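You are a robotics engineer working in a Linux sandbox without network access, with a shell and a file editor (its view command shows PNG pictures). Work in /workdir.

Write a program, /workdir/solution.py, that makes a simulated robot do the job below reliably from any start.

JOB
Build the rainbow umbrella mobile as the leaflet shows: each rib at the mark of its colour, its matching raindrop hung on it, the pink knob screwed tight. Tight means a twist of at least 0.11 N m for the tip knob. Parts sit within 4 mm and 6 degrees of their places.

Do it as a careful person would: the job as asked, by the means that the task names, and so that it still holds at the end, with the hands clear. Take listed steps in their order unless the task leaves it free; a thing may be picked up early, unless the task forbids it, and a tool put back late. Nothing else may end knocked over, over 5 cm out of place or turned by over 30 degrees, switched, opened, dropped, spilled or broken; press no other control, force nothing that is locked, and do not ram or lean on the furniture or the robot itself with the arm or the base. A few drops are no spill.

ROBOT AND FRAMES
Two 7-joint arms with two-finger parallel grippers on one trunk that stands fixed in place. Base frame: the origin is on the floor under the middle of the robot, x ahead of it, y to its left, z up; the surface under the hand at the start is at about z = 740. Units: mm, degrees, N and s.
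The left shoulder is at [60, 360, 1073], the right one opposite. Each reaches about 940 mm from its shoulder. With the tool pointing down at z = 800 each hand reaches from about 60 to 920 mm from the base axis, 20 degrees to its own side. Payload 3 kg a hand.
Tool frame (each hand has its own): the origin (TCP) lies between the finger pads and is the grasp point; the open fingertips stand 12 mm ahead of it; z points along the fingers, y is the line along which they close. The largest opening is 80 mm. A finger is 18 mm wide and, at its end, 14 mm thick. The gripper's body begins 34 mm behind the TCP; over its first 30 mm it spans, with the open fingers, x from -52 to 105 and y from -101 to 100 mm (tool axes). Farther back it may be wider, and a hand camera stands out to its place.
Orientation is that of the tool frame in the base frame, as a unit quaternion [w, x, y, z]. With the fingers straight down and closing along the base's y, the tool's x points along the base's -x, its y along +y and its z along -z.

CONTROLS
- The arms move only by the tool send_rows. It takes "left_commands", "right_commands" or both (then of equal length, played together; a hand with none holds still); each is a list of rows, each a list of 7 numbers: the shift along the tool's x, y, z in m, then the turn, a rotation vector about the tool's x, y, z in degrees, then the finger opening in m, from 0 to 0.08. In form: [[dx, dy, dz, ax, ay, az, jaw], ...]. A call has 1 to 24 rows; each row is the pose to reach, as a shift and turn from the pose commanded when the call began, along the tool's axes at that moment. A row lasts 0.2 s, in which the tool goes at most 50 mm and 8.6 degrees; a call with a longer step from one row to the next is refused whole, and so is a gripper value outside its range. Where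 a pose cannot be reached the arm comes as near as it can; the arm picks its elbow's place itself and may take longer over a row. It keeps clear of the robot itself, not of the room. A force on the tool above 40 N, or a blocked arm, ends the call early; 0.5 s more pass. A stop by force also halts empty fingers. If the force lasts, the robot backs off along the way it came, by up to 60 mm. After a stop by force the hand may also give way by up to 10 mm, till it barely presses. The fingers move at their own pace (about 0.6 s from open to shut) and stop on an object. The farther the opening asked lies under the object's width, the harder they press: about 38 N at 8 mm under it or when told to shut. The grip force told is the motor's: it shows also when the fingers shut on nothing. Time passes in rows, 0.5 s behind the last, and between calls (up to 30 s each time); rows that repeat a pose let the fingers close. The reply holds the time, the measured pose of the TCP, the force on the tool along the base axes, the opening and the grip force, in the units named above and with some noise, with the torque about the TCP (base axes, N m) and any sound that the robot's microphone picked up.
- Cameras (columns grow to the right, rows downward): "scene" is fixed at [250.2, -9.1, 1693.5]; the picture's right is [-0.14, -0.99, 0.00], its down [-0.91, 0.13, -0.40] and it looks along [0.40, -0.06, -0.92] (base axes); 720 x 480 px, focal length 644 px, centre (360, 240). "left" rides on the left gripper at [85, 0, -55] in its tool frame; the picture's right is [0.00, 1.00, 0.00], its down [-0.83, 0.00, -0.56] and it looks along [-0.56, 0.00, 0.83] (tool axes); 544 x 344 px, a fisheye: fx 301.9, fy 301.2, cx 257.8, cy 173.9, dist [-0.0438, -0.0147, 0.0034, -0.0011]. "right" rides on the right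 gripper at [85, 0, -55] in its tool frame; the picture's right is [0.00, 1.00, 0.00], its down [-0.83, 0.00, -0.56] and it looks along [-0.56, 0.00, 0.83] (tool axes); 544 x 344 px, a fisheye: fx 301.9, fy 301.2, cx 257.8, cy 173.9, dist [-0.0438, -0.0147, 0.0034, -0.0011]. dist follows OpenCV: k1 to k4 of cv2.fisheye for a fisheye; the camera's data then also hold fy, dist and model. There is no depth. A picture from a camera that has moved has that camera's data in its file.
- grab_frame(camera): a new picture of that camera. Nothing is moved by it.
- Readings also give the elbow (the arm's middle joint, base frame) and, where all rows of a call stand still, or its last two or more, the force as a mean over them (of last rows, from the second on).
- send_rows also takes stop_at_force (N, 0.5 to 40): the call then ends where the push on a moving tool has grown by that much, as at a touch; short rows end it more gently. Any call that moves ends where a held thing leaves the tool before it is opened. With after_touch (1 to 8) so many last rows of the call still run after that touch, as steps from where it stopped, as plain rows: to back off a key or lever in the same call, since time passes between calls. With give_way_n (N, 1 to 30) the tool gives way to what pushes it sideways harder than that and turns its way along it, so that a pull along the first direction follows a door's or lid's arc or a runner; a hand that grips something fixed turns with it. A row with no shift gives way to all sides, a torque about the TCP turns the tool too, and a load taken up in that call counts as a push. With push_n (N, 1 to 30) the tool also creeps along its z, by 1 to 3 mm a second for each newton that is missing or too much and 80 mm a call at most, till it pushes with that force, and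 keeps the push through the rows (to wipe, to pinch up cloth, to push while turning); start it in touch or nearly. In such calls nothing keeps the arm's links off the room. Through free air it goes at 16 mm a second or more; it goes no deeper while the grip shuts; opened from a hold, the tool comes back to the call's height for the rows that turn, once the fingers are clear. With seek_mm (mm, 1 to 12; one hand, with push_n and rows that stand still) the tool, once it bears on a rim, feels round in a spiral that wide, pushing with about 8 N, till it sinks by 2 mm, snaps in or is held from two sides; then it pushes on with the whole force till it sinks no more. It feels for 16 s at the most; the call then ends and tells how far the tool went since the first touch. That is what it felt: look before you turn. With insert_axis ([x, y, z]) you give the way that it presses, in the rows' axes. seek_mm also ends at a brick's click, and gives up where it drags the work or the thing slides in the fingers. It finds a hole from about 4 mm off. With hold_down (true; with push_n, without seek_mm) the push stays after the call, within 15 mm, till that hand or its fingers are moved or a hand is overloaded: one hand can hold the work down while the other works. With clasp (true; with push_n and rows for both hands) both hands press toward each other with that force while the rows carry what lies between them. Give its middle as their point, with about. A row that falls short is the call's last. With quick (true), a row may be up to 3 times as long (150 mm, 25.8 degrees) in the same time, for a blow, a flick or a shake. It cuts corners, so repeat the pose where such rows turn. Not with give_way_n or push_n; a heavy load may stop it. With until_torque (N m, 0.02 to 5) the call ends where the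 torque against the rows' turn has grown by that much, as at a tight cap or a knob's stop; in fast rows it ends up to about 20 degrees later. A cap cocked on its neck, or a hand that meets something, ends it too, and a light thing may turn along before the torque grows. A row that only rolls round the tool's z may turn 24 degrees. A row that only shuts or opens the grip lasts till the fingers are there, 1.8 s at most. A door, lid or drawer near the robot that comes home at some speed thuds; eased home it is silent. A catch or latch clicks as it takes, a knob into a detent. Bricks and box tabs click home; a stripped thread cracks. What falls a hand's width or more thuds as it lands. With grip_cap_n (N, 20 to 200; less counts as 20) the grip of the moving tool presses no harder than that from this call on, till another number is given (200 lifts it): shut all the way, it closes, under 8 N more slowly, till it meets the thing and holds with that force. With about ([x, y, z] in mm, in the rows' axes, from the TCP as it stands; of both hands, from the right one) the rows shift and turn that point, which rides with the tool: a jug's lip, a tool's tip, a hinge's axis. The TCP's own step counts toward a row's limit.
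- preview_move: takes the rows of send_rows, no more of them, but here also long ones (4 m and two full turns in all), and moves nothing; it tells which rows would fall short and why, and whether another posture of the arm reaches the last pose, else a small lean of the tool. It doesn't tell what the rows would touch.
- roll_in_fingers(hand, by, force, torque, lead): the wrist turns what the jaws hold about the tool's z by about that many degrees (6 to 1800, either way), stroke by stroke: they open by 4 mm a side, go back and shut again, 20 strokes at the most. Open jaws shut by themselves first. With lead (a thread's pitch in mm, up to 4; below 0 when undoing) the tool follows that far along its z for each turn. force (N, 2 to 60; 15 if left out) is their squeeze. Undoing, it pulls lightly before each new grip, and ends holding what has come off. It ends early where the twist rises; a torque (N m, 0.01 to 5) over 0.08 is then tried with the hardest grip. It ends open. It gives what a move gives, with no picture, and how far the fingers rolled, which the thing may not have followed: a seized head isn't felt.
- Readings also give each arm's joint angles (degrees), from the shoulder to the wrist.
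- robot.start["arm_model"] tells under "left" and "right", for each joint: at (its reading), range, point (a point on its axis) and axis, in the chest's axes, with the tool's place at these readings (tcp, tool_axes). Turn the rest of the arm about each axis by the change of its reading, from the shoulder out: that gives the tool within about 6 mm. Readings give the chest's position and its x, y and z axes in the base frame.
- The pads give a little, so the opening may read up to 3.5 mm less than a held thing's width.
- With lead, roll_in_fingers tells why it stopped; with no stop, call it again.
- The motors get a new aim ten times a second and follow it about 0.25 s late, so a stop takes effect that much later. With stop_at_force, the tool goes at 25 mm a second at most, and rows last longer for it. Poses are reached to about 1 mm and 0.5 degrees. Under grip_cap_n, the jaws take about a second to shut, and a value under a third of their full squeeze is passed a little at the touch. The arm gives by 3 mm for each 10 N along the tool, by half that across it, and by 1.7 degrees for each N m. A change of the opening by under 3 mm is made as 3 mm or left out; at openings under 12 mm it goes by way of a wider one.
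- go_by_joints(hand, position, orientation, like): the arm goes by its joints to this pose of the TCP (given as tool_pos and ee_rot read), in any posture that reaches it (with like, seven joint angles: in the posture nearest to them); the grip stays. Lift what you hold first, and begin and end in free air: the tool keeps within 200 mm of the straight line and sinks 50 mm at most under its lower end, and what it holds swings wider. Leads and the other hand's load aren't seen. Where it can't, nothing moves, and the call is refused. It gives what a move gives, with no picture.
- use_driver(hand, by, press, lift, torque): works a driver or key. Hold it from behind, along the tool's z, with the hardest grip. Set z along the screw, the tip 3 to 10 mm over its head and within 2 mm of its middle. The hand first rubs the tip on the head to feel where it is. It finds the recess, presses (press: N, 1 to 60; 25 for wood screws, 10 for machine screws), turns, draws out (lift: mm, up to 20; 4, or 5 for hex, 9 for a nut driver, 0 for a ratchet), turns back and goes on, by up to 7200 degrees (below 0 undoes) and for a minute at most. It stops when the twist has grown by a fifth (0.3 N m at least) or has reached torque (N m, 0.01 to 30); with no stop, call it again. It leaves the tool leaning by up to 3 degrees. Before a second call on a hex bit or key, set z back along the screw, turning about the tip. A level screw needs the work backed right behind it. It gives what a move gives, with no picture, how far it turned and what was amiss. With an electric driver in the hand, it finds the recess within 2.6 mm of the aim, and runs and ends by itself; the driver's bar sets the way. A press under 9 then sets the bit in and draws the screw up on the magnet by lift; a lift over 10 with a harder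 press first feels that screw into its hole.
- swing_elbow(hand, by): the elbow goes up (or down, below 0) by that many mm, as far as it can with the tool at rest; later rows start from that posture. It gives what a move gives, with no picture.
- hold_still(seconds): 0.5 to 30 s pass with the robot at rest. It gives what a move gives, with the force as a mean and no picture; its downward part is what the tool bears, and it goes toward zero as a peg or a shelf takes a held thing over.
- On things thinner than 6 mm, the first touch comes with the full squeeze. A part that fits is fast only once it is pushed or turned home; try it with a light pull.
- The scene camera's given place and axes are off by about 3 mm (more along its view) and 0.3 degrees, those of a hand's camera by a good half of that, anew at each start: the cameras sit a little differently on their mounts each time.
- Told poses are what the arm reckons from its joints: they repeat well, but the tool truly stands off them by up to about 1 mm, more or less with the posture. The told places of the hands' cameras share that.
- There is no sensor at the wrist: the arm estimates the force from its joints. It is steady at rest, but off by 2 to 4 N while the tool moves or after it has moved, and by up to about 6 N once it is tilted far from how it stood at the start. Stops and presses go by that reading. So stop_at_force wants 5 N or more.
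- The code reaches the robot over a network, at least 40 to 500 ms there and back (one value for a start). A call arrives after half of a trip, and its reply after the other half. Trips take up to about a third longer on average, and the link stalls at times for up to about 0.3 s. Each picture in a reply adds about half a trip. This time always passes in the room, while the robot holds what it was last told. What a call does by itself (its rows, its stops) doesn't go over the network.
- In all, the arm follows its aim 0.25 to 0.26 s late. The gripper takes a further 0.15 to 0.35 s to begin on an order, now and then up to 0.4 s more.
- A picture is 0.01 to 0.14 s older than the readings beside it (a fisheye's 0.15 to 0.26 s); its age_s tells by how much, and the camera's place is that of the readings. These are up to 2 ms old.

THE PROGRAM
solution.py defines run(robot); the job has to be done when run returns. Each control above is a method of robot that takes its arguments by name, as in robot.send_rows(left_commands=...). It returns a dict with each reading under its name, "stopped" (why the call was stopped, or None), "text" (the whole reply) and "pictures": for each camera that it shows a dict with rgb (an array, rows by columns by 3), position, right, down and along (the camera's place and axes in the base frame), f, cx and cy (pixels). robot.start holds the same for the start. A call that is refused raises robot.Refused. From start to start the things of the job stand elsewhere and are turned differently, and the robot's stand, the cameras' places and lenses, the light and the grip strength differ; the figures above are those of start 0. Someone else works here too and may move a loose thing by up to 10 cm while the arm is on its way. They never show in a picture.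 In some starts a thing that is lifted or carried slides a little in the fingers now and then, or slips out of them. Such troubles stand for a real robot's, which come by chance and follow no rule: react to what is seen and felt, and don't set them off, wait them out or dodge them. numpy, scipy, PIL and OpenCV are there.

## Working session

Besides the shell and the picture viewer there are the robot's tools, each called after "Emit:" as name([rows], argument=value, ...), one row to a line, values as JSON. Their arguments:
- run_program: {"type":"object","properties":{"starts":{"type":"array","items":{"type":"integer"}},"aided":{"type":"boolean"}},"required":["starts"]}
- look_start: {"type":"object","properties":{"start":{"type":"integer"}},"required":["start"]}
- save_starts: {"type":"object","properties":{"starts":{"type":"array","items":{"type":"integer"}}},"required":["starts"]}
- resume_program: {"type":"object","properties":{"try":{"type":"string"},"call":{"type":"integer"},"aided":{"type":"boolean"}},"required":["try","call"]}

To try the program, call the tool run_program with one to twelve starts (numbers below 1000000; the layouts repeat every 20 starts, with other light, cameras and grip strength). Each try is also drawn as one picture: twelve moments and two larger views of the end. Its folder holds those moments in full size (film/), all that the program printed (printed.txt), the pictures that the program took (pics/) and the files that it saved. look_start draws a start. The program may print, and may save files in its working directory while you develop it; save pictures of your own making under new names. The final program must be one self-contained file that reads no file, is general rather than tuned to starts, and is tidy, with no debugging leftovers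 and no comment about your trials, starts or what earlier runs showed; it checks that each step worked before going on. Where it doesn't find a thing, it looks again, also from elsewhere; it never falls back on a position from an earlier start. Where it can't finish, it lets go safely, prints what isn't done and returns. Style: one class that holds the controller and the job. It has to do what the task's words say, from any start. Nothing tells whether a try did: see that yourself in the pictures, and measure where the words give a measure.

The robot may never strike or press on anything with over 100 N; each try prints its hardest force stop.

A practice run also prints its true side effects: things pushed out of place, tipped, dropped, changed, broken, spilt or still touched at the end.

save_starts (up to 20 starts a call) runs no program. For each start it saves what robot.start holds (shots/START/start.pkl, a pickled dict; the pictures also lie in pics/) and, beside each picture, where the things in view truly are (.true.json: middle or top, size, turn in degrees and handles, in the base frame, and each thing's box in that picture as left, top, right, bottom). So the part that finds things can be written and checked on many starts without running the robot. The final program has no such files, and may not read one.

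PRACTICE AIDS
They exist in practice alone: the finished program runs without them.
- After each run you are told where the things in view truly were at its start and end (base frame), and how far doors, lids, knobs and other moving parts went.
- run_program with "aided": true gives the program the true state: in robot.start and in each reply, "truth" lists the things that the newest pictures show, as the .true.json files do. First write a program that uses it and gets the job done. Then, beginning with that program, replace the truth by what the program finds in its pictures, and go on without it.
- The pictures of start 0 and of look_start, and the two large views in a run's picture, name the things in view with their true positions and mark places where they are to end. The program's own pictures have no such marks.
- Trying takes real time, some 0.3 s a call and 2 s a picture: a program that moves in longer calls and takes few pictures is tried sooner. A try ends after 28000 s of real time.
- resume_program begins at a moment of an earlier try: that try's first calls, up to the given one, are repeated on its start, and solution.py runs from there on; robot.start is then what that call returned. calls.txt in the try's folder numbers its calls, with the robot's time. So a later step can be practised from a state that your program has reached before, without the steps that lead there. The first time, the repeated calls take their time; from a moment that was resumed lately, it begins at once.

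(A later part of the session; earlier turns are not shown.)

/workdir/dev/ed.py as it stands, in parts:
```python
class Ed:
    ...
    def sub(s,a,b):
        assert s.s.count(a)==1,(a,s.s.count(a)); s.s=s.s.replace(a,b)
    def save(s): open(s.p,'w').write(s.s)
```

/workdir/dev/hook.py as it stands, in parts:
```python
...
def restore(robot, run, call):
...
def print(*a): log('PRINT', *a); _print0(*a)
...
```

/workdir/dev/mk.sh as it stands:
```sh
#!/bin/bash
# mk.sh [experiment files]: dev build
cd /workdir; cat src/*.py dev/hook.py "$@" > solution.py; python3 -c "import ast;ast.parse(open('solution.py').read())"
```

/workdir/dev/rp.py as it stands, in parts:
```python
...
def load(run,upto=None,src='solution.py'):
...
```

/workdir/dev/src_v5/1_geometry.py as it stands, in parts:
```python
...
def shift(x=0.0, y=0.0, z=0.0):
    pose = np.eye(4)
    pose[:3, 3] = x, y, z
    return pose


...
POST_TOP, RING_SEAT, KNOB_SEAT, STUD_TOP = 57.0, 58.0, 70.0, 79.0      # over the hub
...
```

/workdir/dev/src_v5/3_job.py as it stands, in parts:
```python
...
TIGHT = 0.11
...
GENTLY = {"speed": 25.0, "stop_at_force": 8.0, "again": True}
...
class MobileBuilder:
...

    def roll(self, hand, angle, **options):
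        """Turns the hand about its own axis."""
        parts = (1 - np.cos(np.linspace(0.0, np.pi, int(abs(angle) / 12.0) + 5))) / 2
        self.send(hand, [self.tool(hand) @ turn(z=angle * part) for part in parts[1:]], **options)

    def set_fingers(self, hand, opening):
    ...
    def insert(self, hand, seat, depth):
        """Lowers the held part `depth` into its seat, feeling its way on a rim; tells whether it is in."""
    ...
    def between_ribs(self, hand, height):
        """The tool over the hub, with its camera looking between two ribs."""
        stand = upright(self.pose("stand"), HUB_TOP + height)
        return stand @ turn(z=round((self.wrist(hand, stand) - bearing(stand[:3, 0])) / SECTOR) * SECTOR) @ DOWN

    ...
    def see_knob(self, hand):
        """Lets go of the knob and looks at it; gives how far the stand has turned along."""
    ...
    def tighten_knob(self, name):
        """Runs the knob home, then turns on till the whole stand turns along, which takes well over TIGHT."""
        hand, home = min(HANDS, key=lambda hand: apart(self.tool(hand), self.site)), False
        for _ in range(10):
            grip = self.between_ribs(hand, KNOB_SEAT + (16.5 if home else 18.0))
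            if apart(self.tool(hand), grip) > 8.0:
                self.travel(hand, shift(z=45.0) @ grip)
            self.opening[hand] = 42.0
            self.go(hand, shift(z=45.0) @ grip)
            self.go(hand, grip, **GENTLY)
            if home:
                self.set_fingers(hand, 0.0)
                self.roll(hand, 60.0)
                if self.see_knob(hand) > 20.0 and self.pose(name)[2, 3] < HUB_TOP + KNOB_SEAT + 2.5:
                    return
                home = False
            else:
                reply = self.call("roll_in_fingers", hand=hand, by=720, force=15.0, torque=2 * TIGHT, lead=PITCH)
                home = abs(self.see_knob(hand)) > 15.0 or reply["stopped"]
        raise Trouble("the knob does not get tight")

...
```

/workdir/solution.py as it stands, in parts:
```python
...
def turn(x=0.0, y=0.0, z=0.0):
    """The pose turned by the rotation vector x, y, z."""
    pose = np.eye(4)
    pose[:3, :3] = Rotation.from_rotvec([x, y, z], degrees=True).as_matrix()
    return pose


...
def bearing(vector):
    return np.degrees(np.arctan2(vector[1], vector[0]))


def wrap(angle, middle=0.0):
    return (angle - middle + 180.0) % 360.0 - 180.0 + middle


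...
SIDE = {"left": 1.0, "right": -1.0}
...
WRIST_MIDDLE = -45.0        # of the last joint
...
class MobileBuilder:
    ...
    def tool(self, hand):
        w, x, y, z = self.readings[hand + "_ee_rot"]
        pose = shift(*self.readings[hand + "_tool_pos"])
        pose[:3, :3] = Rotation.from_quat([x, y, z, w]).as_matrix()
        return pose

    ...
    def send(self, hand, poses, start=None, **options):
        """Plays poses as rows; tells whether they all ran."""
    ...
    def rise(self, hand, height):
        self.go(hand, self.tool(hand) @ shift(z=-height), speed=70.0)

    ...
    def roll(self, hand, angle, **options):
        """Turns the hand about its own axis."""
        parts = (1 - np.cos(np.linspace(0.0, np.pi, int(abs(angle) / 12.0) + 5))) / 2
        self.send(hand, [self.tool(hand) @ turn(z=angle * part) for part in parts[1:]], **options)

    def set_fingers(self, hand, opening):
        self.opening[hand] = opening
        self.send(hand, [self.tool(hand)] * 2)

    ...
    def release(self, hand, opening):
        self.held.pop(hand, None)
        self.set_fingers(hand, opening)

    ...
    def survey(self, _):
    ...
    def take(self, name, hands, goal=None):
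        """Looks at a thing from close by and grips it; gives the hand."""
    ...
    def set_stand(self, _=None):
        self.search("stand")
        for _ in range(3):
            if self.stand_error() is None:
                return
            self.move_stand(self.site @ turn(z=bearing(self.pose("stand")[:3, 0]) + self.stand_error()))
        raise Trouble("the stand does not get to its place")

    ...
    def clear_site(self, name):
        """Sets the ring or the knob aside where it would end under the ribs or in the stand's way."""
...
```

```bash
cd /workdir && grep YAW runs/014_start109/log.txt | cut -c1-200; for f in dev/x[1-8].py; do echo "== $f"; head -12 $f | cut -c1-150; done | head -90
```

```text
YAW -30 {'until_torque': 0.05} turned -4.9 M 0.13 Fz 0.3 z 916.0 True [([589.0, -42.0, 824.0], 122.0)]
YAW 30 {'until_torque': 0.05} turned 0.3 M -0.09 Fz 0.3 z 916.0 True [([589.0, -42.0, 824.0], 122.0)]
YAW -30 {'until_torque': 0.1} turned -9.1 M 0.11 Fz 0.5 z 915.9 True [([589.0, -43.0, 824.0], 123.0)]
YAW 30 {'until_torque': 0.1} turned 1.1 M -0.06 Fz 0.5 z 915.9 True [([588.0, -43.0, 824.0], 124.0)]
YAW -30 {'until_torque': 0.15} turned -3.5 M 0.03 Fz -0.3 z 915.9 True [([589.0, -43.0, 824.0], 125.0)]
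YAW 30 {'until_torque': 0.15} turned 1.1 M -0.16 Fz 1.1 z 915.9 True [([589.0, -43.0, 824.0], 125.0)]
YAW -30 {'until_torque': 0.2} turned -30.3 M 0.15 Fz -0.3 z 916.0 False [([589.0, -44.0, 824.0], 125.0)]
YAW 30 {'until_torque': 0.2} turned 29.8 M 0.19 Fz -0.6 z 916.0 False [([589.0, -43.0, 824.0], 124.0)]
YAW -40 {} turned -39.6 M 0.02 Fz 0.2 z 916.2 False [([589.0, -43.0, 824.0], 125.0)]
YAW 21 {'until_torque': 0.1} turned 8.8 M 0.08 Fz 0.1 z 916.0 True [([589.0, -44.0, 824.0], 125.0)]
YAW 21 {'until_torque': 0.15} turned 21.0 M -0.05 Fz 0.1 z 915.9 False [([589.0, -44.0, 824.0], 124.0)]
YAW 21 {'until_torque': 0.2} turned 5.6 M -0.08 Fz -0.2 z 915.9 True [([589.0, -44.0, 824.0], 124.0)]
YAW 21 {'until_torque': 0.25} turned 5.8 M -0.12 Fz -0.5 z 915.9 True [([589.0, -44.0, 824.0], 124.0)]
YAW 21 {'until_torque': 0.3} turned 19.9 M 0.2 Fz 0.3 z 915.9 False [([588.0, -43.0, 824.0], 109.0)]
YAW 21 {'until_torque': 0.4} turned 21.5 M 0.09 Fz -0.8 z 915.9 False [([587.0, -43.0, 824.0], 90.0)]
YAW -70 {} turned -70.0 M -0.03 Fz -0.1 z 916.3 False [([586.0, -42.0, 824.0], 90.0)]
YAW -70 {} turned -69.9 M -0.04 Fz 0.5 z 915.8 False [([586.0, -42.0, 824.0], 90.0)]
YAW 24 {'until_torque': 0.2, 'push_n': 15.0} turned 1.3 M -0.11 Fz -1.1 z 915.9 True [([586.0, -43.0, 824.0], 91.0)]
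YAW 24 {'until_torque': 0.3, 'push_n': 15.0} turned 2.6 M -0.07 Fz 1.5 z 916.0 True [([586.0, -42.0, 824.0], 92.0)]
YAW 24 {'until_torque': 0.4, 'push_n': 15.0} turned 23.4 M 0.33 Fz 15.7 z 915.8 False [([585.0, -42.0, 824.0], 91.0)]
YAW 24 {'until_torque': 0.5, 'push_n': 15.0} turned 24.3 M 0.06 Fz 15.7 z 912.1 False [([583.0, -38.0, 824.0], 87.0)]
YAW 24 {'until_torque': 0.7, 'push_n': 15.0} turned 23.5 M 0.13 Fz 13.9 z 911.1 False [([584.0, -30.0, 824.0], 77.0)]
YAW 24 {'until_torque': 1.0, 'push_n': 15.0} turned 19.8 M -0.03 Fz 0.6 z 911.3 True [([587.0, -20.0, 824.0], 73.0)]
== dev/x1.py
def experiment(robot):
    b=MobileBuilder(robot)
    b.survey()
    T=b.things
    def stand(v,names=('stand',)):
        b.level('stand',828,b.mounted)
        b.locate([v],list(names),[3,3,.7,.2,.2,2],moving=b.mounted)
    h='left'
    b.level('stand',828)
    # stand
    POST=shift(z=50)@DOWN
    def post(): return shift(*spot(T['stand']['pose']))@POST
== dev/x2.py
def experiment(robot):
    b=MobileBuilder(robot)
    b.survey()
    T=b.things
    def stand(v,names=('stand',)):
        b.level('stand',828,b.mounted)
        return b.locate([v],list(names),[3,3,.7,.2,.2,2],moving=b.mounted)
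    def up(h,z): return shift(z=z)@b.tool(h)
    rack=T['rib rack']['pose']; mid=(spot(rack)[1]+spot(T['raindrop rack']['pose'])[1])/2-2.5
    site=shift(np.clip(spot(rack)[0]-70,500,585),mid,828)
    def pick_round(h,name,gz,op):
        def at(): return shift(*spot(T[name]['pose']))@shift(z=gz)@DOWN
== dev/x3.py
def experiment(robot):
    b=restore(robot,'009_start7',181); b.site=shift(585,-85,828)
    for c in COLOURS:
        log('=====',c)
        try: b.hang_raindrop(c+' raindrop')
        except Trouble as e:
            log('TROUBLE',e); print(c,e); b.held.clear(); b.release('right',20); b.rise('right',40); b.things.pop(c+' raindrop')
    b.park('right')
== dev/x4.py
def experiment(robot):
    b=restore(robot,'010_start7',62); h='right'; rib='green rib'; name='green raindrop'
    s=[x for x in (-90,90) if abs(wrap(bearing((b.pose(rib)@turn(z=x))[:3,0])-bearing(b.pose(name)[:3,0])))<30][0]
    def hook(out,up,side=0): return b.tool_for(h,b.pose(rib)@NOTCH@shift(out,side,up)@turn(y=DROP_LEAN)@turn(z=s))
    R=b.pose(rib); yaw=bearing(R[:3,0])
    cam=spot(R@shift(80+255,0,25))
    T=turn(z=yaw+180)@turn(y=-52)@DOWN; T[:3,3]=cam-T[:3,:3]@spot(CAMERA)
    b.opening['left']=80
    b.go('left',shift(0,60,150)@T,shift(0,30,0)@T); b.move('left',T,speed=25,stop_at_force=8)
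    b.look('left')
    for up,side in ((6.5,0),(5,0),(8,0),(3.5,0),(9.5,0),(6.5,2),(6.5,-2)):
        v=b.look(h); b.see_stand(v); b.locate([v], rib, [1, 1, 0.5, 1, 1.5, 1], reaches=(5, 3, 2, 2)); log('grip',far_end_shift(v,b.things[name]))
== dev/x5.py

def experiment(robot):
    b = restore(robot, '012_start109', 190); h = 'right'
    b.things['ring']['pose'] = upright(b.pose('stand'), HUB_TOP + 57); b.mounted += ['ring', 'knob']
    def go(a, **kw):
        y0 = bearing(b.tool(h)[:3, 0]); n = max(2, int(abs(a) / 3))
        b.send(h, [b.tool(h) @ turn(z=a * (k + 1) / n) for k in range(n)], **kw)
        m = b.readings[h + '_moment'][2]; f = b.readings[h + '_ft_force'][2]; st = b.readings['stopped']
        b.look(h)
        log('YAW', a, kw, 'turned %.1f' % wrap(y0 - bearing(b.tool(h)[:3, 0])), 'M', m, 'Fz', f, 'z', b.tool(h)[2, 3], bool(st), [(t['centre'], t['yaw
    for t in (0.05, 0.1, 0.15, 0.2):
        go(-30, until_torque=t); go(30, until_torque=t)
== dev/x6.py

def _let_hang(self, hand, hook):
    v = (len(self.mounted) + int(abs(self.robot.start['left_tool_pos'][0]) * 10)) % 4
    log('VARIANT', 'ABCD'[v])
    self.go(hand, self.tool_for(hand, hook(-1.5, 0.5 if v < 2 else -0.7)), speed=10.0)
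    inward = -unit(self.tool(hand)[:3, 1] * (self.tool(hand)[:3, 1] @ (spot(self.tool(hand)) - spot(self.pose('stand')))) * [1, 1, 0])
    self.release(hand, 12.0)
    if v in (1, 2):
        t = self.tool(hand)
        self.go(hand, shift(*4.0 * inward) @ t @ shift(z=-6.0), shift(*5.0 * inward) @ t @ shift(z=-16.0), speed=8.0)
        self.opening[hand] = 22.0
        self.rise(hand, 25.0)
== dev/x7.py
== dev/x8.py

def experiment(robot):
    b = MobileBuilder(robot); b.survey(); b.set_stand()
    rng = np.random.default_rng(int(abs(robot.start['left_tool_pos'][0]) * 10))
    names = [COLOURS[k] + ' rib' for k in rng.permutation(7)[:3]] + [COLOURS[k] + ' raindrop' for k in rng.permutation(7)[:3]]
    for name in names:
        try:
            hand = b.pick(name, ['left' if kind_of(name) == 'rib' else 'right'])
            b.rise(hand, 25.0)
            mode = rng.choice(3, p=[0.3, 0.35, 0.35]); top = b.over(hand, b.tool(hand))
            goal = b.over(hand, b.tool_for(hand, slot_pose(b.pose('stand'), b.things[name]['tone']) @ shift(x=0 if kind_of(name) == 'rib' else 110)))
            if mode == 0: b.go(hand, shift(z=rng.uniform(0, 15)) @ b.tool(hand))
```

```bash
cd /workdir && cp solution.py dev/final_062.py && cat > dev/x16.py <<'E'

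def experiment(robot):
    b = MobileBuilder(robot); b.survey(None); b.clear_site('knob'); b.clear_site('ring'); b.set_stand()
    h = b.take('stand', ['right'])
    b.release(h, 30.0)
    b.roll(h, SIDE[h] * (b.readings[h + '_joint angles'][6] - WRIST_MIDDLE))
    base = b.tool(h)
    def go(a, **kw):
        y0 = bearing(b.tool(h)[:3, 0]); n = max(2, int(abs(a) / 3))
        b.send(h, [b.tool(h) @ turn(z=a * (k + 1) / n) for k in range(n)], **kw)
        return wrap(y0 - bearing(b.tool(h)[:3, 0])), b.readings[h + '_moment'][2], bool(b.readings['stopped'])
    res = {}
    for rep in range(5):
        for t in (0.06, 0.09, 0.12, 0.15, 0.18, 0.21, 0.24, 0.27, 0.30):
            for loaded in (0, 1):
                b.set_fingers(h, 30.0)
                b.send(h, [base @ turn(z=-8), base @ turn(z=-15), base @ turn(z=-15), base @ turn(z=-10), base @ turn(z=-5)])
                if loaded: b.set_fingers(h, 0.0)
                m0 = b.readings[h + '_moment'][2]
                a, m, st = go(15, until_torque=t)
                res.setdefault((t, loaded), []).append((st, round(m - m0, 2)))
    b.set_fingers(h, 30.0); b.rise(h, 60)
    for k in sorted(res, key=lambda k: k[::-1]): print(k, sum(s for s, _ in res[k]), [m for _, m in res[k]])
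E
dev/mk.sh dev/x16.py; tail -25 dev/hook.py
```

```text
def _finish():
    open('log.txt', 'w').write('\n'.join(_LOG) + '\n')
    with open('states.pkl', 'wb') as f: _pk.dump(_STATES, f)
    with open('rec.pkl', 'wb') as f: _pk.dump(_REC, f)
    if _os.environ.get('KEEPFITS'): _pk.dump(_FITS, open('fits.pkl', 'wb'))
_run0 = globals().get('run')
RESUME = None
def run(robot):
    replay = None
    if RESUME: replay = _pk.load(open(f'/workdir/runs/{RESUME[0]}/rec.pkl', 'rb'))[:RESUME[1] + 1]
    try: (globals().get('experiment') or _run0)(Spy(robot, replay))
    except Exception: log(_tb.format_exc()); print(_tb.format_exc()[-500:])
    finally: _finish()

_print0 = print
def print(*a): log('PRINT', *a); _print0(*a)
_att0 = MobileBuilder.attempt
def _att(self, step, *a): log('=====', step.__name__, *a); return _att0(self, step, *a)
MobileBuilder.attempt = _att
_fes0 = far_end_shift
def far_end_shift(view, item):
    r = _fes0(view, item); log('   far end', None if r is None else view['tool'][:3, :3].T @ r); return r
_ask0 = MobileBuilder.askew
def _ask(self, name): r = _ask0(self, name); log('ASKEW', name, round(r, 1), self.off_notch(name)); return r
MobileBuilder.askew = _ask
```

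Emit:
run_program(starts=[0,7], aided=true)

```text
start 0: the program ran to its end; ended at 637 s after 362 calls; force stops 0; side effects: none; picture: runs/063_start0/film.png
truly, at the start (base frame, mm): mobile stand middle [576.0, -27.0, 824.0], turned 145.0 degrees; umbrella rib middle [495.0, 183.0, 779.0], turned 90.0 degrees; raindrop pendant middle [600.0, -287.0, 784.0], turned -90.0 degrees; umbrella rib middle [600.0, 183.0, 779.0], turned 90.0 degrees; raindrop pendant middle [664.0, -287.0, 784.0], turned -90.0 degrees; umbrella rib middle [705.0, 183.0, 779.0], turned 90.0 degrees; raindrop pendant middle [504.0, -223.0, 784.0], turned -90.0 degrees; umbrella rib middle [565.0, 183.0, 779.0], turned 90.0 degrees; raindrop pendant middle [568.0, -223.0, 784.0], turned -90.0 degrees; umbrella rib middle [670.0, 183.0, 779.0], turned 90.0 degrees; raindrop pendant middle [632.0, -223.0, 784.0], turned -90.0 degrees; umbrella rib middle [530.0, 183.0, 779.0], turned 90.0 degrees; raindrop pendant middle [696.0, -223.0, 784.0], turned -90.0 degrees; umbrella rib middle [635.0, 183.0, 779.0], turned 90.0 degrees; raindrop pendant middle [536.0, -287.0, 784.0], turned -90.0 degrees; crown ring middle [430.0, -223.0, 746.0], turned -35.0 degrees
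truly, at the end (base frame, mm): mobile stand middle [549.0, -55.0, 824.0], turned -25.0 degrees; umbrella rib middle [495.0, 183.0, 779.0], turned 90.0 degrees; raindrop pendant middle [600.0, -287.0, 784.0], turned -90.0 degrees; umbrella rib middle [600.0, 183.0, 779.0], turned 90.0 degrees; raindrop pendant middle [664.0, -287.0, 784.0], turned -90.0 degrees; umbrella rib middle [705.0, 183.0, 779.0], turned 90.0 degrees; raindrop pendant middle [504.0, -223.0, 784.0], turned -90.0 degrees; umbrella rib middle [565.0, 183.0, 779.0], turned 90.0 degrees; raindrop pendant middle [568.0, -223.0, 784.0], turned -90.0 degrees; umbrella rib middle [670.0, 183.0, 779.0], turned 90.0 degrees; raindrop pendant middle [632.0, -223.0, 784.0], turned -90.0 degrees; umbrella rib middle [530.0, 183.0, 779.0], turned 90.0 degrees; raindrop pendant middle [696.0, -223.0, 784.0], turned -90.0 degrees; umbrella rib middle [635.0, 183.0, 779.0], turned 90.0 degrees; raindrop pendant middle [536.0, -287.0, 784.0], turned -90.0 degrees; crown ring middle [430.0, -223.0, 746.0], turned -35.0 degrees
(0.06, 0) 3 [-0.13, 0.2, 0.12, 0.03, 0.07]
(0.09, 0) 1 [0.01, 0.07, -0.05, -0.1, 0.01]
(0.12, 0) 3 [0.15, 0.13, -0.01, 0.17, 0.0]
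(0.15, 0) 0 [-0.07, -0.03, -0.09, 0.06, -0.07]
(0.18, 0) 0 [-0.04, 0.02, 0.0, -0.05, -0.08]
(0.21, 0) 0 [-0.06, 0.03, -0.17, -0.04, 0.07]
(0.24, 0) 0 [-0.02, 0.02, 0.18, 0.01, 0.07]
(0.27, 0) 0 [-0.07, 0.03, 0.12, -0.04, -0.02]
(0.3, 0) 0 [-0.02, -0.07, 0.02, -0.09, -0.2]
(0.06, 1) 5 [-0.15, -0.13, -0.15, 0.0, -0.16]
(0.09, 1) 3 [0.07, -0.08, -0.03, -0.07, 0.09]
(0.12, 1) 4 [0.05, -0.26, -0.06, 0.07, -0.14]
(0.15, 1) 3 [0.07, -0.18, 0.18, -0.15, 0.0]
(0.18, 1) 3 [-0.12, -0.06, -0.11, -0.1, 0.04]
(0.21, 1) 2 [0.15, 0.16, -0.08, -0.1, 0.09]
(0.24, 1) 2 [-0.17, -0.12, -0.05, 0.07, -0.09]
(0.27, 1) 1 [-0.04, 0.32, 0.3, 0.1, 0.11]
(0.3, 1) 1 [0.14, -0.13, -0.03, 0.08, -0.02]

start 7: the program ran to its end; ended at 641 s after 372 calls; force stops 0; side effects: none; picture: runs/063_start7/film.png
truly, at the start (base frame, mm): mobile stand middle [665.0, -96.0, 824.0], turned 156.0 degrees; umbrella rib middle [595.0, 133.0, 779.0], turned 90.0 degrees; raindrop pendant middle [700.0, -337.0, 784.0], turned -90.0 degrees; umbrella rib middle [700.0, 133.0, 779.0], turned 90.0 degrees; raindrop pendant middle [764.0, -337.0, 784.0], turned -90.0 degrees; umbrella rib middle [805.0, 133.0, 779.0], turned 90.0 degrees; raindrop pendant middle [604.0, -273.0, 784.0], turned -90.0 degrees; umbrella rib middle [665.0, 133.0, 779.0], turned 90.0 degrees; raindrop pendant middle [668.0, -273.0, 784.0], turned -90.0 degrees; umbrella rib middle [770.0, 133.0, 779.0], turned 90.0 degrees; raindrop pendant middle [732.0, -273.0, 784.0], turned -90.0 degrees; umbrella rib middle [630.0, 133.0, 779.0], turned 90.0 degrees; raindrop pendant middle [796.0, -273.0, 784.0], turned -90.0 degrees; umbrella rib middle [735.0, 133.0, 779.0], turned 90.0 degrees; raindrop pendant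 middle [636.0, -337.0, 784.0], turned -90.0 degrees; crown ring middle [538.0, -11.0, 746.0], turned 65.0 degrees
truly, at the end (base frame, mm): mobile stand middle [585.0, -103.0, 824.0], turned 85.0 degrees; umbrella rib middle [595.0, 133.0, 779.0], turned 90.0 degrees; raindrop pendant middle [700.0, -337.0, 784.0], turned -90.0 degrees; umbrella rib middle [700.0, 133.0, 779.0], turned 90.0 degrees; raindrop pendant middle [764.0, -337.0, 784.0], turned -90.0 degrees; umbrella rib middle [805.0, 133.0, 779.0], turned 90.0 degrees; raindrop pendant middle [604.0, -273.0, 784.0], turned -90.0 degrees; umbrella rib middle [665.0, 133.0, 779.0], turned 90.0 degrees; raindrop pendant middle [668.0, -273.0, 784.0], turned -90.0 degrees; umbrella rib middle [770.0, 133.0, 779.0], turned 90.0 degrees; raindrop pendant middle [732.0, -273.0, 784.0], turned -90.0 degrees; umbrella rib middle [630.0, 133.0, 779.0], turned 90.0 degrees; raindrop pendant middle [796.0, -273.0, 784.0], turned -90.0 degrees; umbrella rib middle [735.0, 133.0, 779.0], turned 90.0 degrees; raindrop pendant middle [636.0, -337.0, 784.0], turned -90.0 degrees; crown ring middle [759.0, -430.0, 746.0], turned 65.0 degrees
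(0.06, 0) 2 [-0.04, 0.02, -0.04, 0.1, 0.04]
(0.09, 0) 0 [0.01, 0.03, -0.04, 0.02, -0.03]
(0.12, 0) 0 [0.04, 0.07, -0.06, -0.06, 0.03]
(0.15, 0) 0 [0.02, 0.03, -0.03, -0.07, 0.05]
(0.18, 0) 0 [-0.01, 0.08, -0.06, 0.06, -0.05]
(0.21, 0) 0 [-0.11, 0.01, -0.08, 0.0, -0.01]
(0.24, 0) 0 [-0.09, -0.06, -0.08, 0.02, 0.11]
(0.27, 0) 0 [-0.09, 0.07, -0.14, 0.02, -0.02]
(0.3, 0) 0 [0.16, 0.02, 0.01, -0.08, -0.16]
(0.06, 1) 5 [-0.16, -0.08, -0.01, -0.02, -0.05]
(0.09, 1) 5 [-0.02, -0.11, 0.01, -0.08, -0.01]
(0.12, 1) 4 [-0.07, -0.06, -0.04, -0.09, 0.01]
(0.15, 1) 3 [-0.08, 0.02, 0.03, 0.0, 0.02]
(0.18, 1) 1 [0.05, 0.08, 0.06, 0.04, 0.04]
(0.21, 1) 2 [-0.02, 0.1, -0.05, 0.02, -0.05]
(0.24, 1) 0 [0.15, 0.0, 0.16, 0.29, 0.1]
(0.27, 1) 0 [-0.05, 0.15, -0.06, -0.08, -0.04]
(0.3, 1) 0 [0.02, 0.15, 0.04, -0.02, 0.04]
```

```bash
cd /workdir && cp dev/final_062.py solution.py && grep -n -i "crack\|sound\|heard" runs/014_start109/log.txt | head; python3 - <<'E'
import pickle,glob,numpy as np
D={}
for run in sorted(glob.glob('runs/063*')+glob.glob('runs/061*')+glob.glob('runs/059*')):
    rec=pickle.load(open(run+'/rec.pkl','rb'))
    for k in range(2,len(rec)):
        for h in ('left','right'):
            c=rec[k][1].get(h+'_commands') if isinstance(rec[k][1],dict) else None
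            if h+'_moment' not in rec[k-1][2] or h+'_moment' not in rec[k][2]: continue
            d=rec[k][2][h+'_moment'][2]-rec[k-1][2][h+'_moment'][2]
            if c is None: D.setdefault('other hand moves',[]).append(d)
            elif abs(np.array(c)[:,:6]).max()<1e-6:
                D.setdefault('fingers %d -> %d'%(round(rec[k-1][2][h+'_grip_width']/4)*4,c[0][6]*1000),[]).append(d)
            else: D.setdefault('moves',[]).append(d)
for k,v in D.items():
    if len(v)>10: print(k,len(v),'mean %.3f sd %.3f'%(np.mean(v),np.std(v)))
E
```

```text
other hand moves 4634 mean -0.001 sd 0.046
moves 3129 mean -0.001 sd 0.111
fingers 40 -> 0 40 mean -0.004 sd 0.049
fingers 48 -> 0 23 mean -0.019 sd 0.035
fingers 28 -> 0 72 mean -0.011 sd 0.060
fingers 12 -> 37 15 mean -0.039 sd 0.078
fingers 20 -> 0 87 mean -0.019 sd 0.055
fingers 4 -> 0 67 mean 0.003 sd 0.101
fingers 4 -> 16 91 mean -0.001 sd 0.042
fingers 36 -> 50 18 mean 0.004 sd 0.048
fingers 40 -> 42 53 mean 0.003 sd 0.015
fingers 24 -> 42 13 mean -0.112 sd 0.064
fingers 16 -> 0 97 mean -0.004 sd 0.039
fingers 4 -> 12 98 mean -0.005 sd 0.056
fingers 12 -> 30 79 mean 0.009 sd 0.104
fingers 28 -> 30 55 mean -0.002 sd 0.006
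fingers 32 -> 30 37 mean 0.000 sd 0.005
fingers 32 -> 0 37 mean -0.011 sd 0.037
fingers 0 -> 30 13 mean -0.002 sd 0.014
```

```bash
cd /workdir && grep -n "def restore" -A22 dev/hook.py; grep -n "=====" runs/061_start764/log.txt | sed -n 12,17p; grep -n -A22 "^#268 " runs/061_start764/log.txt | cut -c1-130 | grep -v "   fit"; python3 - <<'E'
import pickle,glob
import collections
C=collections.Counter()
for run in ['runs/014_start109']+glob.glob('runs/061*')+glob.glob('runs/059*'):
    try: rec=pickle.load(open(run+'/rec.pkl','rb'))
    except Exception as e: print(run,e); continue
    for r in rec:
        for l in r[2].get('text','').split('\n'):
            if any(w in l.lower() for w in ('sound','heard','crack','thud','click')): C[run[5:8],l[:80]]+=1
print(C)
E
```

```text
16:def restore(robot, run, call):
17-    'call: numbered as in that run\'s own log'
18-    b = MobileBuilder(robot); d = _pk.load(open(f'/workdir/runs/{run}/states.pkl', 'rb'))[call]
19-    vars(b).update(d); b.grip = {h: Grip(*g) for h, g in b.grip.items()}
20-    for t in b.things.values(): t['shape'] = SHAPES[t['shape']]
21-    rec = _pk.load(open(f'/workdir/runs/{run}/rec.pkl', 'rb'))
22-    for r in rec[:call + 1]: b.readings.update(r[2])
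23-    b.readings.update(robot.start)
24-    return b
25-def same_moment(robot, run, call):
26-    r = _pk.load(open(f'/workdir/runs/{run}/rec.pkl', 'rb'))[call]
27-    if r[0] != 'grab_frame': return abs(r[2]['clock'] - robot.start.get('clock', -9)) < 0.2
28-    c = r[1]['camera']; p = robot.start.get('pictures', {}).get(c)
29-    return p is not None and norm(np.subtract(p['position'], r[2]['pictures'][c]['position'])) < 0.3
30-def log(*a): _LOG.append(' '.join(str(x) for x in a))
31-def brief(p): return np.round([*spot(p), *Rotation.from_matrix(p[:3,:3]).as_euler('ZYX',degrees=True)],1)
32-class Spy:
33-    def __init__(s, robot, replay=None):
34-        s.r = robot; s.replay = replay or []; s.start = s.replay[0][2] if s.replay else robot.start; s.n = 0; s.h = 'left'
35-        _REC.append(('start', {}, s.start))
36-    def __getattr__(s, name):
37-        if name == 'Refused': return s.r.Refused
38-        def f(**kw):
330:===== put_ring ring
363:===== start_knob knob
400:===== tighten_knob knob
458:===== hang_raindrop red raindrop
493:===== hang_raindrop orange raindrop
532:===== hang_raindrop yellow raindrop
443:#268 send r 12 {'stop_at_force': 8.0} p [544.  -88.7 914.2] F [1.3 1.2 1.5] M -0.11 w 42.4 t 777.0 
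444-#269 send r 2  p [544.7 -89.1 914.4] F [ 5.3 -0.6  1.3] M -0.18 w 24.8 t 778.8 
445-#270 send r 9  p [543.2 -88.8 914.6] F [ 0.2 -0.9  0.6] M 0.02 w 24.8 t 781.5 
446-#271 send r 2  p [543.2 -88.8 914.6] F [ 1.1 -0.6  0.6] M -0.09 w 41.7 t 783.3 
447-#272 send r 6  p [543.4 -88.4 959.6] F [ 2.  -0.1  0.5] M 0.01 w 41.7 t 785.5 
448-#273 send r 9  p [543.6 -88.4 959.7] F [2.4 0.1 0.4] M -0.01 w 41.7 t 788.3 
449-#274 send r 4  p [544.  -88.8 959.4] F [ 1.4 -1.4  2. ] M 0.05 w 41.7 t 790.0 
450-#275 picture right
458-===== hang_raindrop red raindrop
459-#276 send r 8  p [ 548.7 -338.4  960.3] F [ 1.   0.  -0.7] M 0.05 w 17.7 t 794.9 
460-#277 send r 5  p [ 549.5 -337.4  871.8] F [ 2.4 -0.2  0.4] M 0.02 w 17.7 t 796.8 
461-#278 picture right
464-#279 send r 12 {'stop_at_force': 8.0} p [ 549.7 -337.1  821.9] F [ 2.4 -0.9  3. ] M -0.07 w 17.7 t 801.0 
465-#280 send r 2  p [ 549.7 -337.1  822. ] F [ 2.5 -0.7  2.9] M -0.09 w 3.9 t 802.5 
Counter({('061', 'heard: thud'): 1, ('059', 'heard: thud'): 1})
```

```bash
cd /workdir && cat > dev/x17.py <<'E'

def experiment(robot):
    b = restore(robot, '061_start764', 268); h = 'right'
    def go(a, **kw):
        y0 = bearing(b.tool(h)[:3, 0]); n = max(2, int(abs(a) / 3))
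        b.send(h, [b.tool(h) @ turn(z=a * (k + 1) / n) for k in range(n)], **kw)
        return wrap(y0 - bearing(b.tool(h)[:3, 0])), b.readings[h + '_moment'][2], bool(b.readings['stopped'])
    res = {}
    b.set_fingers(h, 0.0); b.roll(h, 60.0)
    for rep in range(12):
        down = (0.0, 0.8)[rep % 2]
        print('turned', round(b.see_knob(h)), end=' ') if False else b.see_knob(h)
        base = b.between_ribs(h, KNOB_SEAT + 16.5)
        b.opening[h] = 42.0
        b.go(h, shift(z=45.0) @ base); b.go(h, base, **GENTLY)
        for t in (0.15, 0.19, 0.23, 0.27, 0.31, 0.35):
            b.set_fingers(h, 36.0)
            b.send(h, [base @ turn(z=-8), base @ turn(z=-15), base @ turn(z=-15), base @ turn(z=-10), base @ turn(z=-5)])
            b.set_fingers(h, 0.0)
            m0, f0 = b.readings[h + '_moment'][2], b.readings[h + '_ft_force'][2]
            if down: b.send(h, [b.tool(h) @ shift(z=down)] * 2)
            f1 = b.readings[h + '_ft_force'][2]
            a, m, st = go(15, until_torque=t)
            res.setdefault((t, down), []).append((st, round(m - m0, 2), round(f1 - f0, 1), round(b.readings[h + '_ft_force'][2] - f0, 1)))
            if 'heard' in b.readings['text']: print(b.readings['text'][-200:])
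    b.see_knob(h)
    for k in sorted(res, key=lambda k: k[::-1]): print(k, sum(r[0] for r in res[k]), [r[1:] for r in res[k]])
E
dev/mk.sh dev/x17.py; sed -n 266,270p runs/061_start764/calls.txt
```

```text
266 769.7 s grab_frame
267 773.6 s send_rows
268 777.0 s send_rows
269 778.8 s send_rows
270 781.5 s send_rows
```

Emit:
resume_program(try="061_start764", call=268, aided=true)

```text
start 764: the program ran to its end; ended at 1569 s after 417 calls; force stops 0; side effects: none; picture: runs/064_start764/film.png
truly, at the start (base frame, mm): mobile stand middle [531.0, -134.0, 824.0], turned -175.0 degrees; umbrella rib middle [445.0, 133.0, 779.0], turned 90.0 degrees; raindrop pendant middle [550.0, -337.0, 784.0], turned -90.0 degrees; umbrella rib middle [550.0, 133.0, 779.0], turned 90.0 degrees; raindrop pendant middle [614.0, -337.0, 784.0], turned -90.0 degrees; umbrella rib middle [655.0, 133.0, 779.0], turned 90.0 degrees; raindrop pendant middle [454.0, -273.0, 784.0], turned -90.0 degrees; umbrella rib middle [515.0, 133.0, 779.0], turned 90.0 degrees; raindrop pendant middle [518.0, -273.0, 784.0], turned -90.0 degrees; umbrella rib middle [620.0, 133.0, 779.0], turned 90.0 degrees; raindrop pendant middle [582.0, -273.0, 784.0], turned -90.0 degrees; umbrella rib middle [480.0, 133.0, 779.0], turned 90.0 degrees; raindrop pendant middle [646.0, -273.0, 784.0], turned -90.0 degrees; umbrella rib middle [585.0, 133.0, 779.0], turned 90.0 degrees; raindrop pendant middle [486.0, -337.0, 784.0], turned -90.0 degrees; crown ring middle [412.0, 1.0, 746.0], turned -65.0 degrees
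truly, at the end (base frame, mm): mobile stand middle [539.0, -91.0, 824.0], turned 8.0 degrees; umbrella rib middle [505.0, -40.0, 850.0], turned 124.0 degrees; raindrop pendant middle [550.0, -337.0, 784.0], turned -90.0 degrees; umbrella rib middle [477.0, -87.0, 850.0], turned 176.0 degrees; raindrop pendant middle [614.0, -337.0, 784.0], turned -90.0 degrees; umbrella rib middle [497.0, -137.0, 850.0], turned -133.0 degrees; raindrop pendant middle [454.0, -273.0, 784.0], turned -90.0 degrees; umbrella rib middle [549.0, -153.0, 850.0], turned -80.0 degrees; raindrop pendant middle [518.0, -273.0, 784.0], turned -90.0 degrees; umbrella rib middle [593.0, -123.0, 850.0], turned -30.0 degrees; raindrop pendant middle [582.0, -273.0, 784.0], turned -90.0 degrees; umbrella rib middle [597.0, -69.0, 850.0], turned 20.0 degrees; raindrop pendant middle [646.0, -273.0, 784.0], turned -90.0 degrees; umbrella rib middle [557.0, -32.0, 850.0], turned 73.0 degrees; raindrop pendant middle [486.0, -337.0, 784.0], turned -90.0 degrees; crown ring middle [539.0, -91.0, 892.0], turned 146.0 degrees
(0.15, 0.0) 5 [(-0.15, 0.0, 0.1), (-0.01, 0.0, 0.6), (0.07, 0.0, 0.9), (0.12, 0.0, 0.3), (-0.04, 0.0, -1.8), (0.01, 0.0, 1.2)]
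(0.19, 0.0) 4 [(0.01, 0.0, 0.5), (0.08, 0.0, 1.0), (-0.07, 0.0, 1.6), (-0.15, 0.0, -2.1), (-0.16, 0.0, -0.6), (0.04, 0.0, -0.3)]
(0.23, 0.0) 3 [(0.08, 0.0, 0.6), (-0.05, 0.0, -2.2), (0.01, 0.0, 0.7), (-0.06, 0.0, 0.4), (0.11, 0.0, 0.8), (-0.02, 0.0, 0.9)]
(0.27, 0.0) 1 [(0.04, 0.0, 0.7), (0.12, 0.0, 0.0), (0.22, 0.0, 0.8), (0.06, 0.0, 1.4), (-0.05, 0.0, 0.5), (-0.02, 0.0, 0.2)]
(0.31, 0.0) 0 [(0.14, 0.0, -1.7), (0.01, 0.0, -0.3), (0.2, 0.0, -0.8), (0.18, 0.0, 2.4), (0.17, 0.0, 1.2), (0.22, 0.0, -1.0)]
(0.35, 0.0) 1 [(0.08, 0.0, -0.6), (0.09, 0.0, -4.2), (0.09, 0.0, -3.1), (0.06, 0.0, 0.7), (0.11, 0.0, 0.6), (0.37, 0.0, 1.4)]
(0.15, 0.8) 5 [(-0.17, 0.0, 1.7), (-0.05, 2.5, 0.1), (-0.15, 0.2, -4.2), (-0.09, -0.3, 2.6), (-0.03, -0.1, 3.9), (-0.03, 2.5, 0.0)]
(0.19, 0.8) 5 [(-0.08, 2.7, -1.1), (-0.11, 0.1, -2.5), (-0.11, 2.5, 2.3), (-0.21, -1.1, 1.1), (0.05, 2.1, -1.3), (0.02, 0.3, -0.8)]
(0.23, 0.8) 3 [(0.21, 2.5, 3.5), (0.09, 2.4, 4.2), (-0.05, 2.6, -0.1), (-0.03, -0.2, -2.1), (-0.02, 0.1, -1.2), (0.03, 2.8, -2.8)]
(0.27, 0.8) 3 [(-0.04, 1.8, 0.8), (-0.04, 0.1, 1.9), (0.01, 2.4, 2.0), (0.0, 0.5, 0.3), (-0.02, 1.9, 3.3), (-0.08, -0.1, -1.8)]
(0.31, 0.8) 1 [(0.25, 2.6, 1.5), (-0.02, 0.2, 1.4), (0.26, 2.5, 1.1), (0.04, 1.7, -2.1), (-0.04, 2.7, 3.8), (0.08, 2.5, 2.8)]
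(0.35, 0.8) 1 [(0.01, 2.5, -0.8), (-0.1, 1.6, 2.8), (0.02, -0.1, 1.1), (0.22, 2.6, 2.4), (-0.01, 2.7, 0.6), (0.13, 1.7, 0.9)]
```

```bash
cd /workdir && python3 - <<'E'
import sys; sys.path.insert(0,'dev')
from ed import Ed
e=Ed('src/3_job.py')
e.sub('''    def roll(self, hand, angle, **options):
        """Turns the hand about its own axis."""
        parts = (1 - np.cos(np.linspace(0.0, np.pi, int(abs(angle) / 12.0) + 5))) / 2
        self.send(hand, [self.tool(hand) @ turn(z=angle * part) for part in parts[1:]], **options)
''','''    def roll(self, hand, angle, sink=0.0, **options):
        """Turns the hand about its own axis, along which it sinks meanwhile."""
        parts = (1 - np.cos(np.linspace(0.0, np.pi, int(abs(angle) / 12.0) + 5)))[1:] / 2
        self.send(hand, [self.tool(hand) @ shift(z=sink * part) @ turn(z=angle * part) for part in parts], **options)
''')
e.sub('''        """Runs the knob home, then turns on till the whole stand turns along, which takes well over TIGHT."""
''','''        """Runs the knob home and turns on, pressing lightly, till the stand turns along, which takes over TIGHT."""
''')
e.sub("self.roll(hand, 60.0)","self.roll(hand, 60.0, sink=1.0)")
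e.save()
E
cat src/*.py > solution.py; awk 'length>120' solution.py; python3 -c "import ast;ast.parse(open('solution.py').read())"; diff solution.py dev/final_062.py
```

```text
946,949c946,949
<     def roll(self, hand, angle, sink=0.0, **options):
<         """Turns the hand about its own axis, along which it sinks meanwhile."""
<         parts = (1 - np.cos(np.linspace(0.0, np.pi, int(abs(angle) / 12.0) + 5)))[1:] / 2
<         self.send(hand, [self.tool(hand) @ shift(z=sink * part) @ turn(z=angle * part) for part in parts], **options)
---
>     def roll(self, hand, angle, **options):
>         """Turns the hand about its own axis."""
>         parts = (1 - np.cos(np.linspace(0.0, np.pi, int(abs(angle) / 12.0) + 5))) / 2
>         self.send(hand, [self.tool(hand) @ turn(z=angle * part) for part in parts[1:]], **options)
1647c1647
<         """Runs the knob home and turns on, pressing lightly, till the stand turns along, which takes over TIGHT."""
---
>         """Runs the knob home, then turns on till the whole stand turns along, which takes well over TIGHT."""
1658c1658
<                 self.roll(hand, 60.0, sink=1.0)
---
>                 self.roll(hand, 60.0)
```

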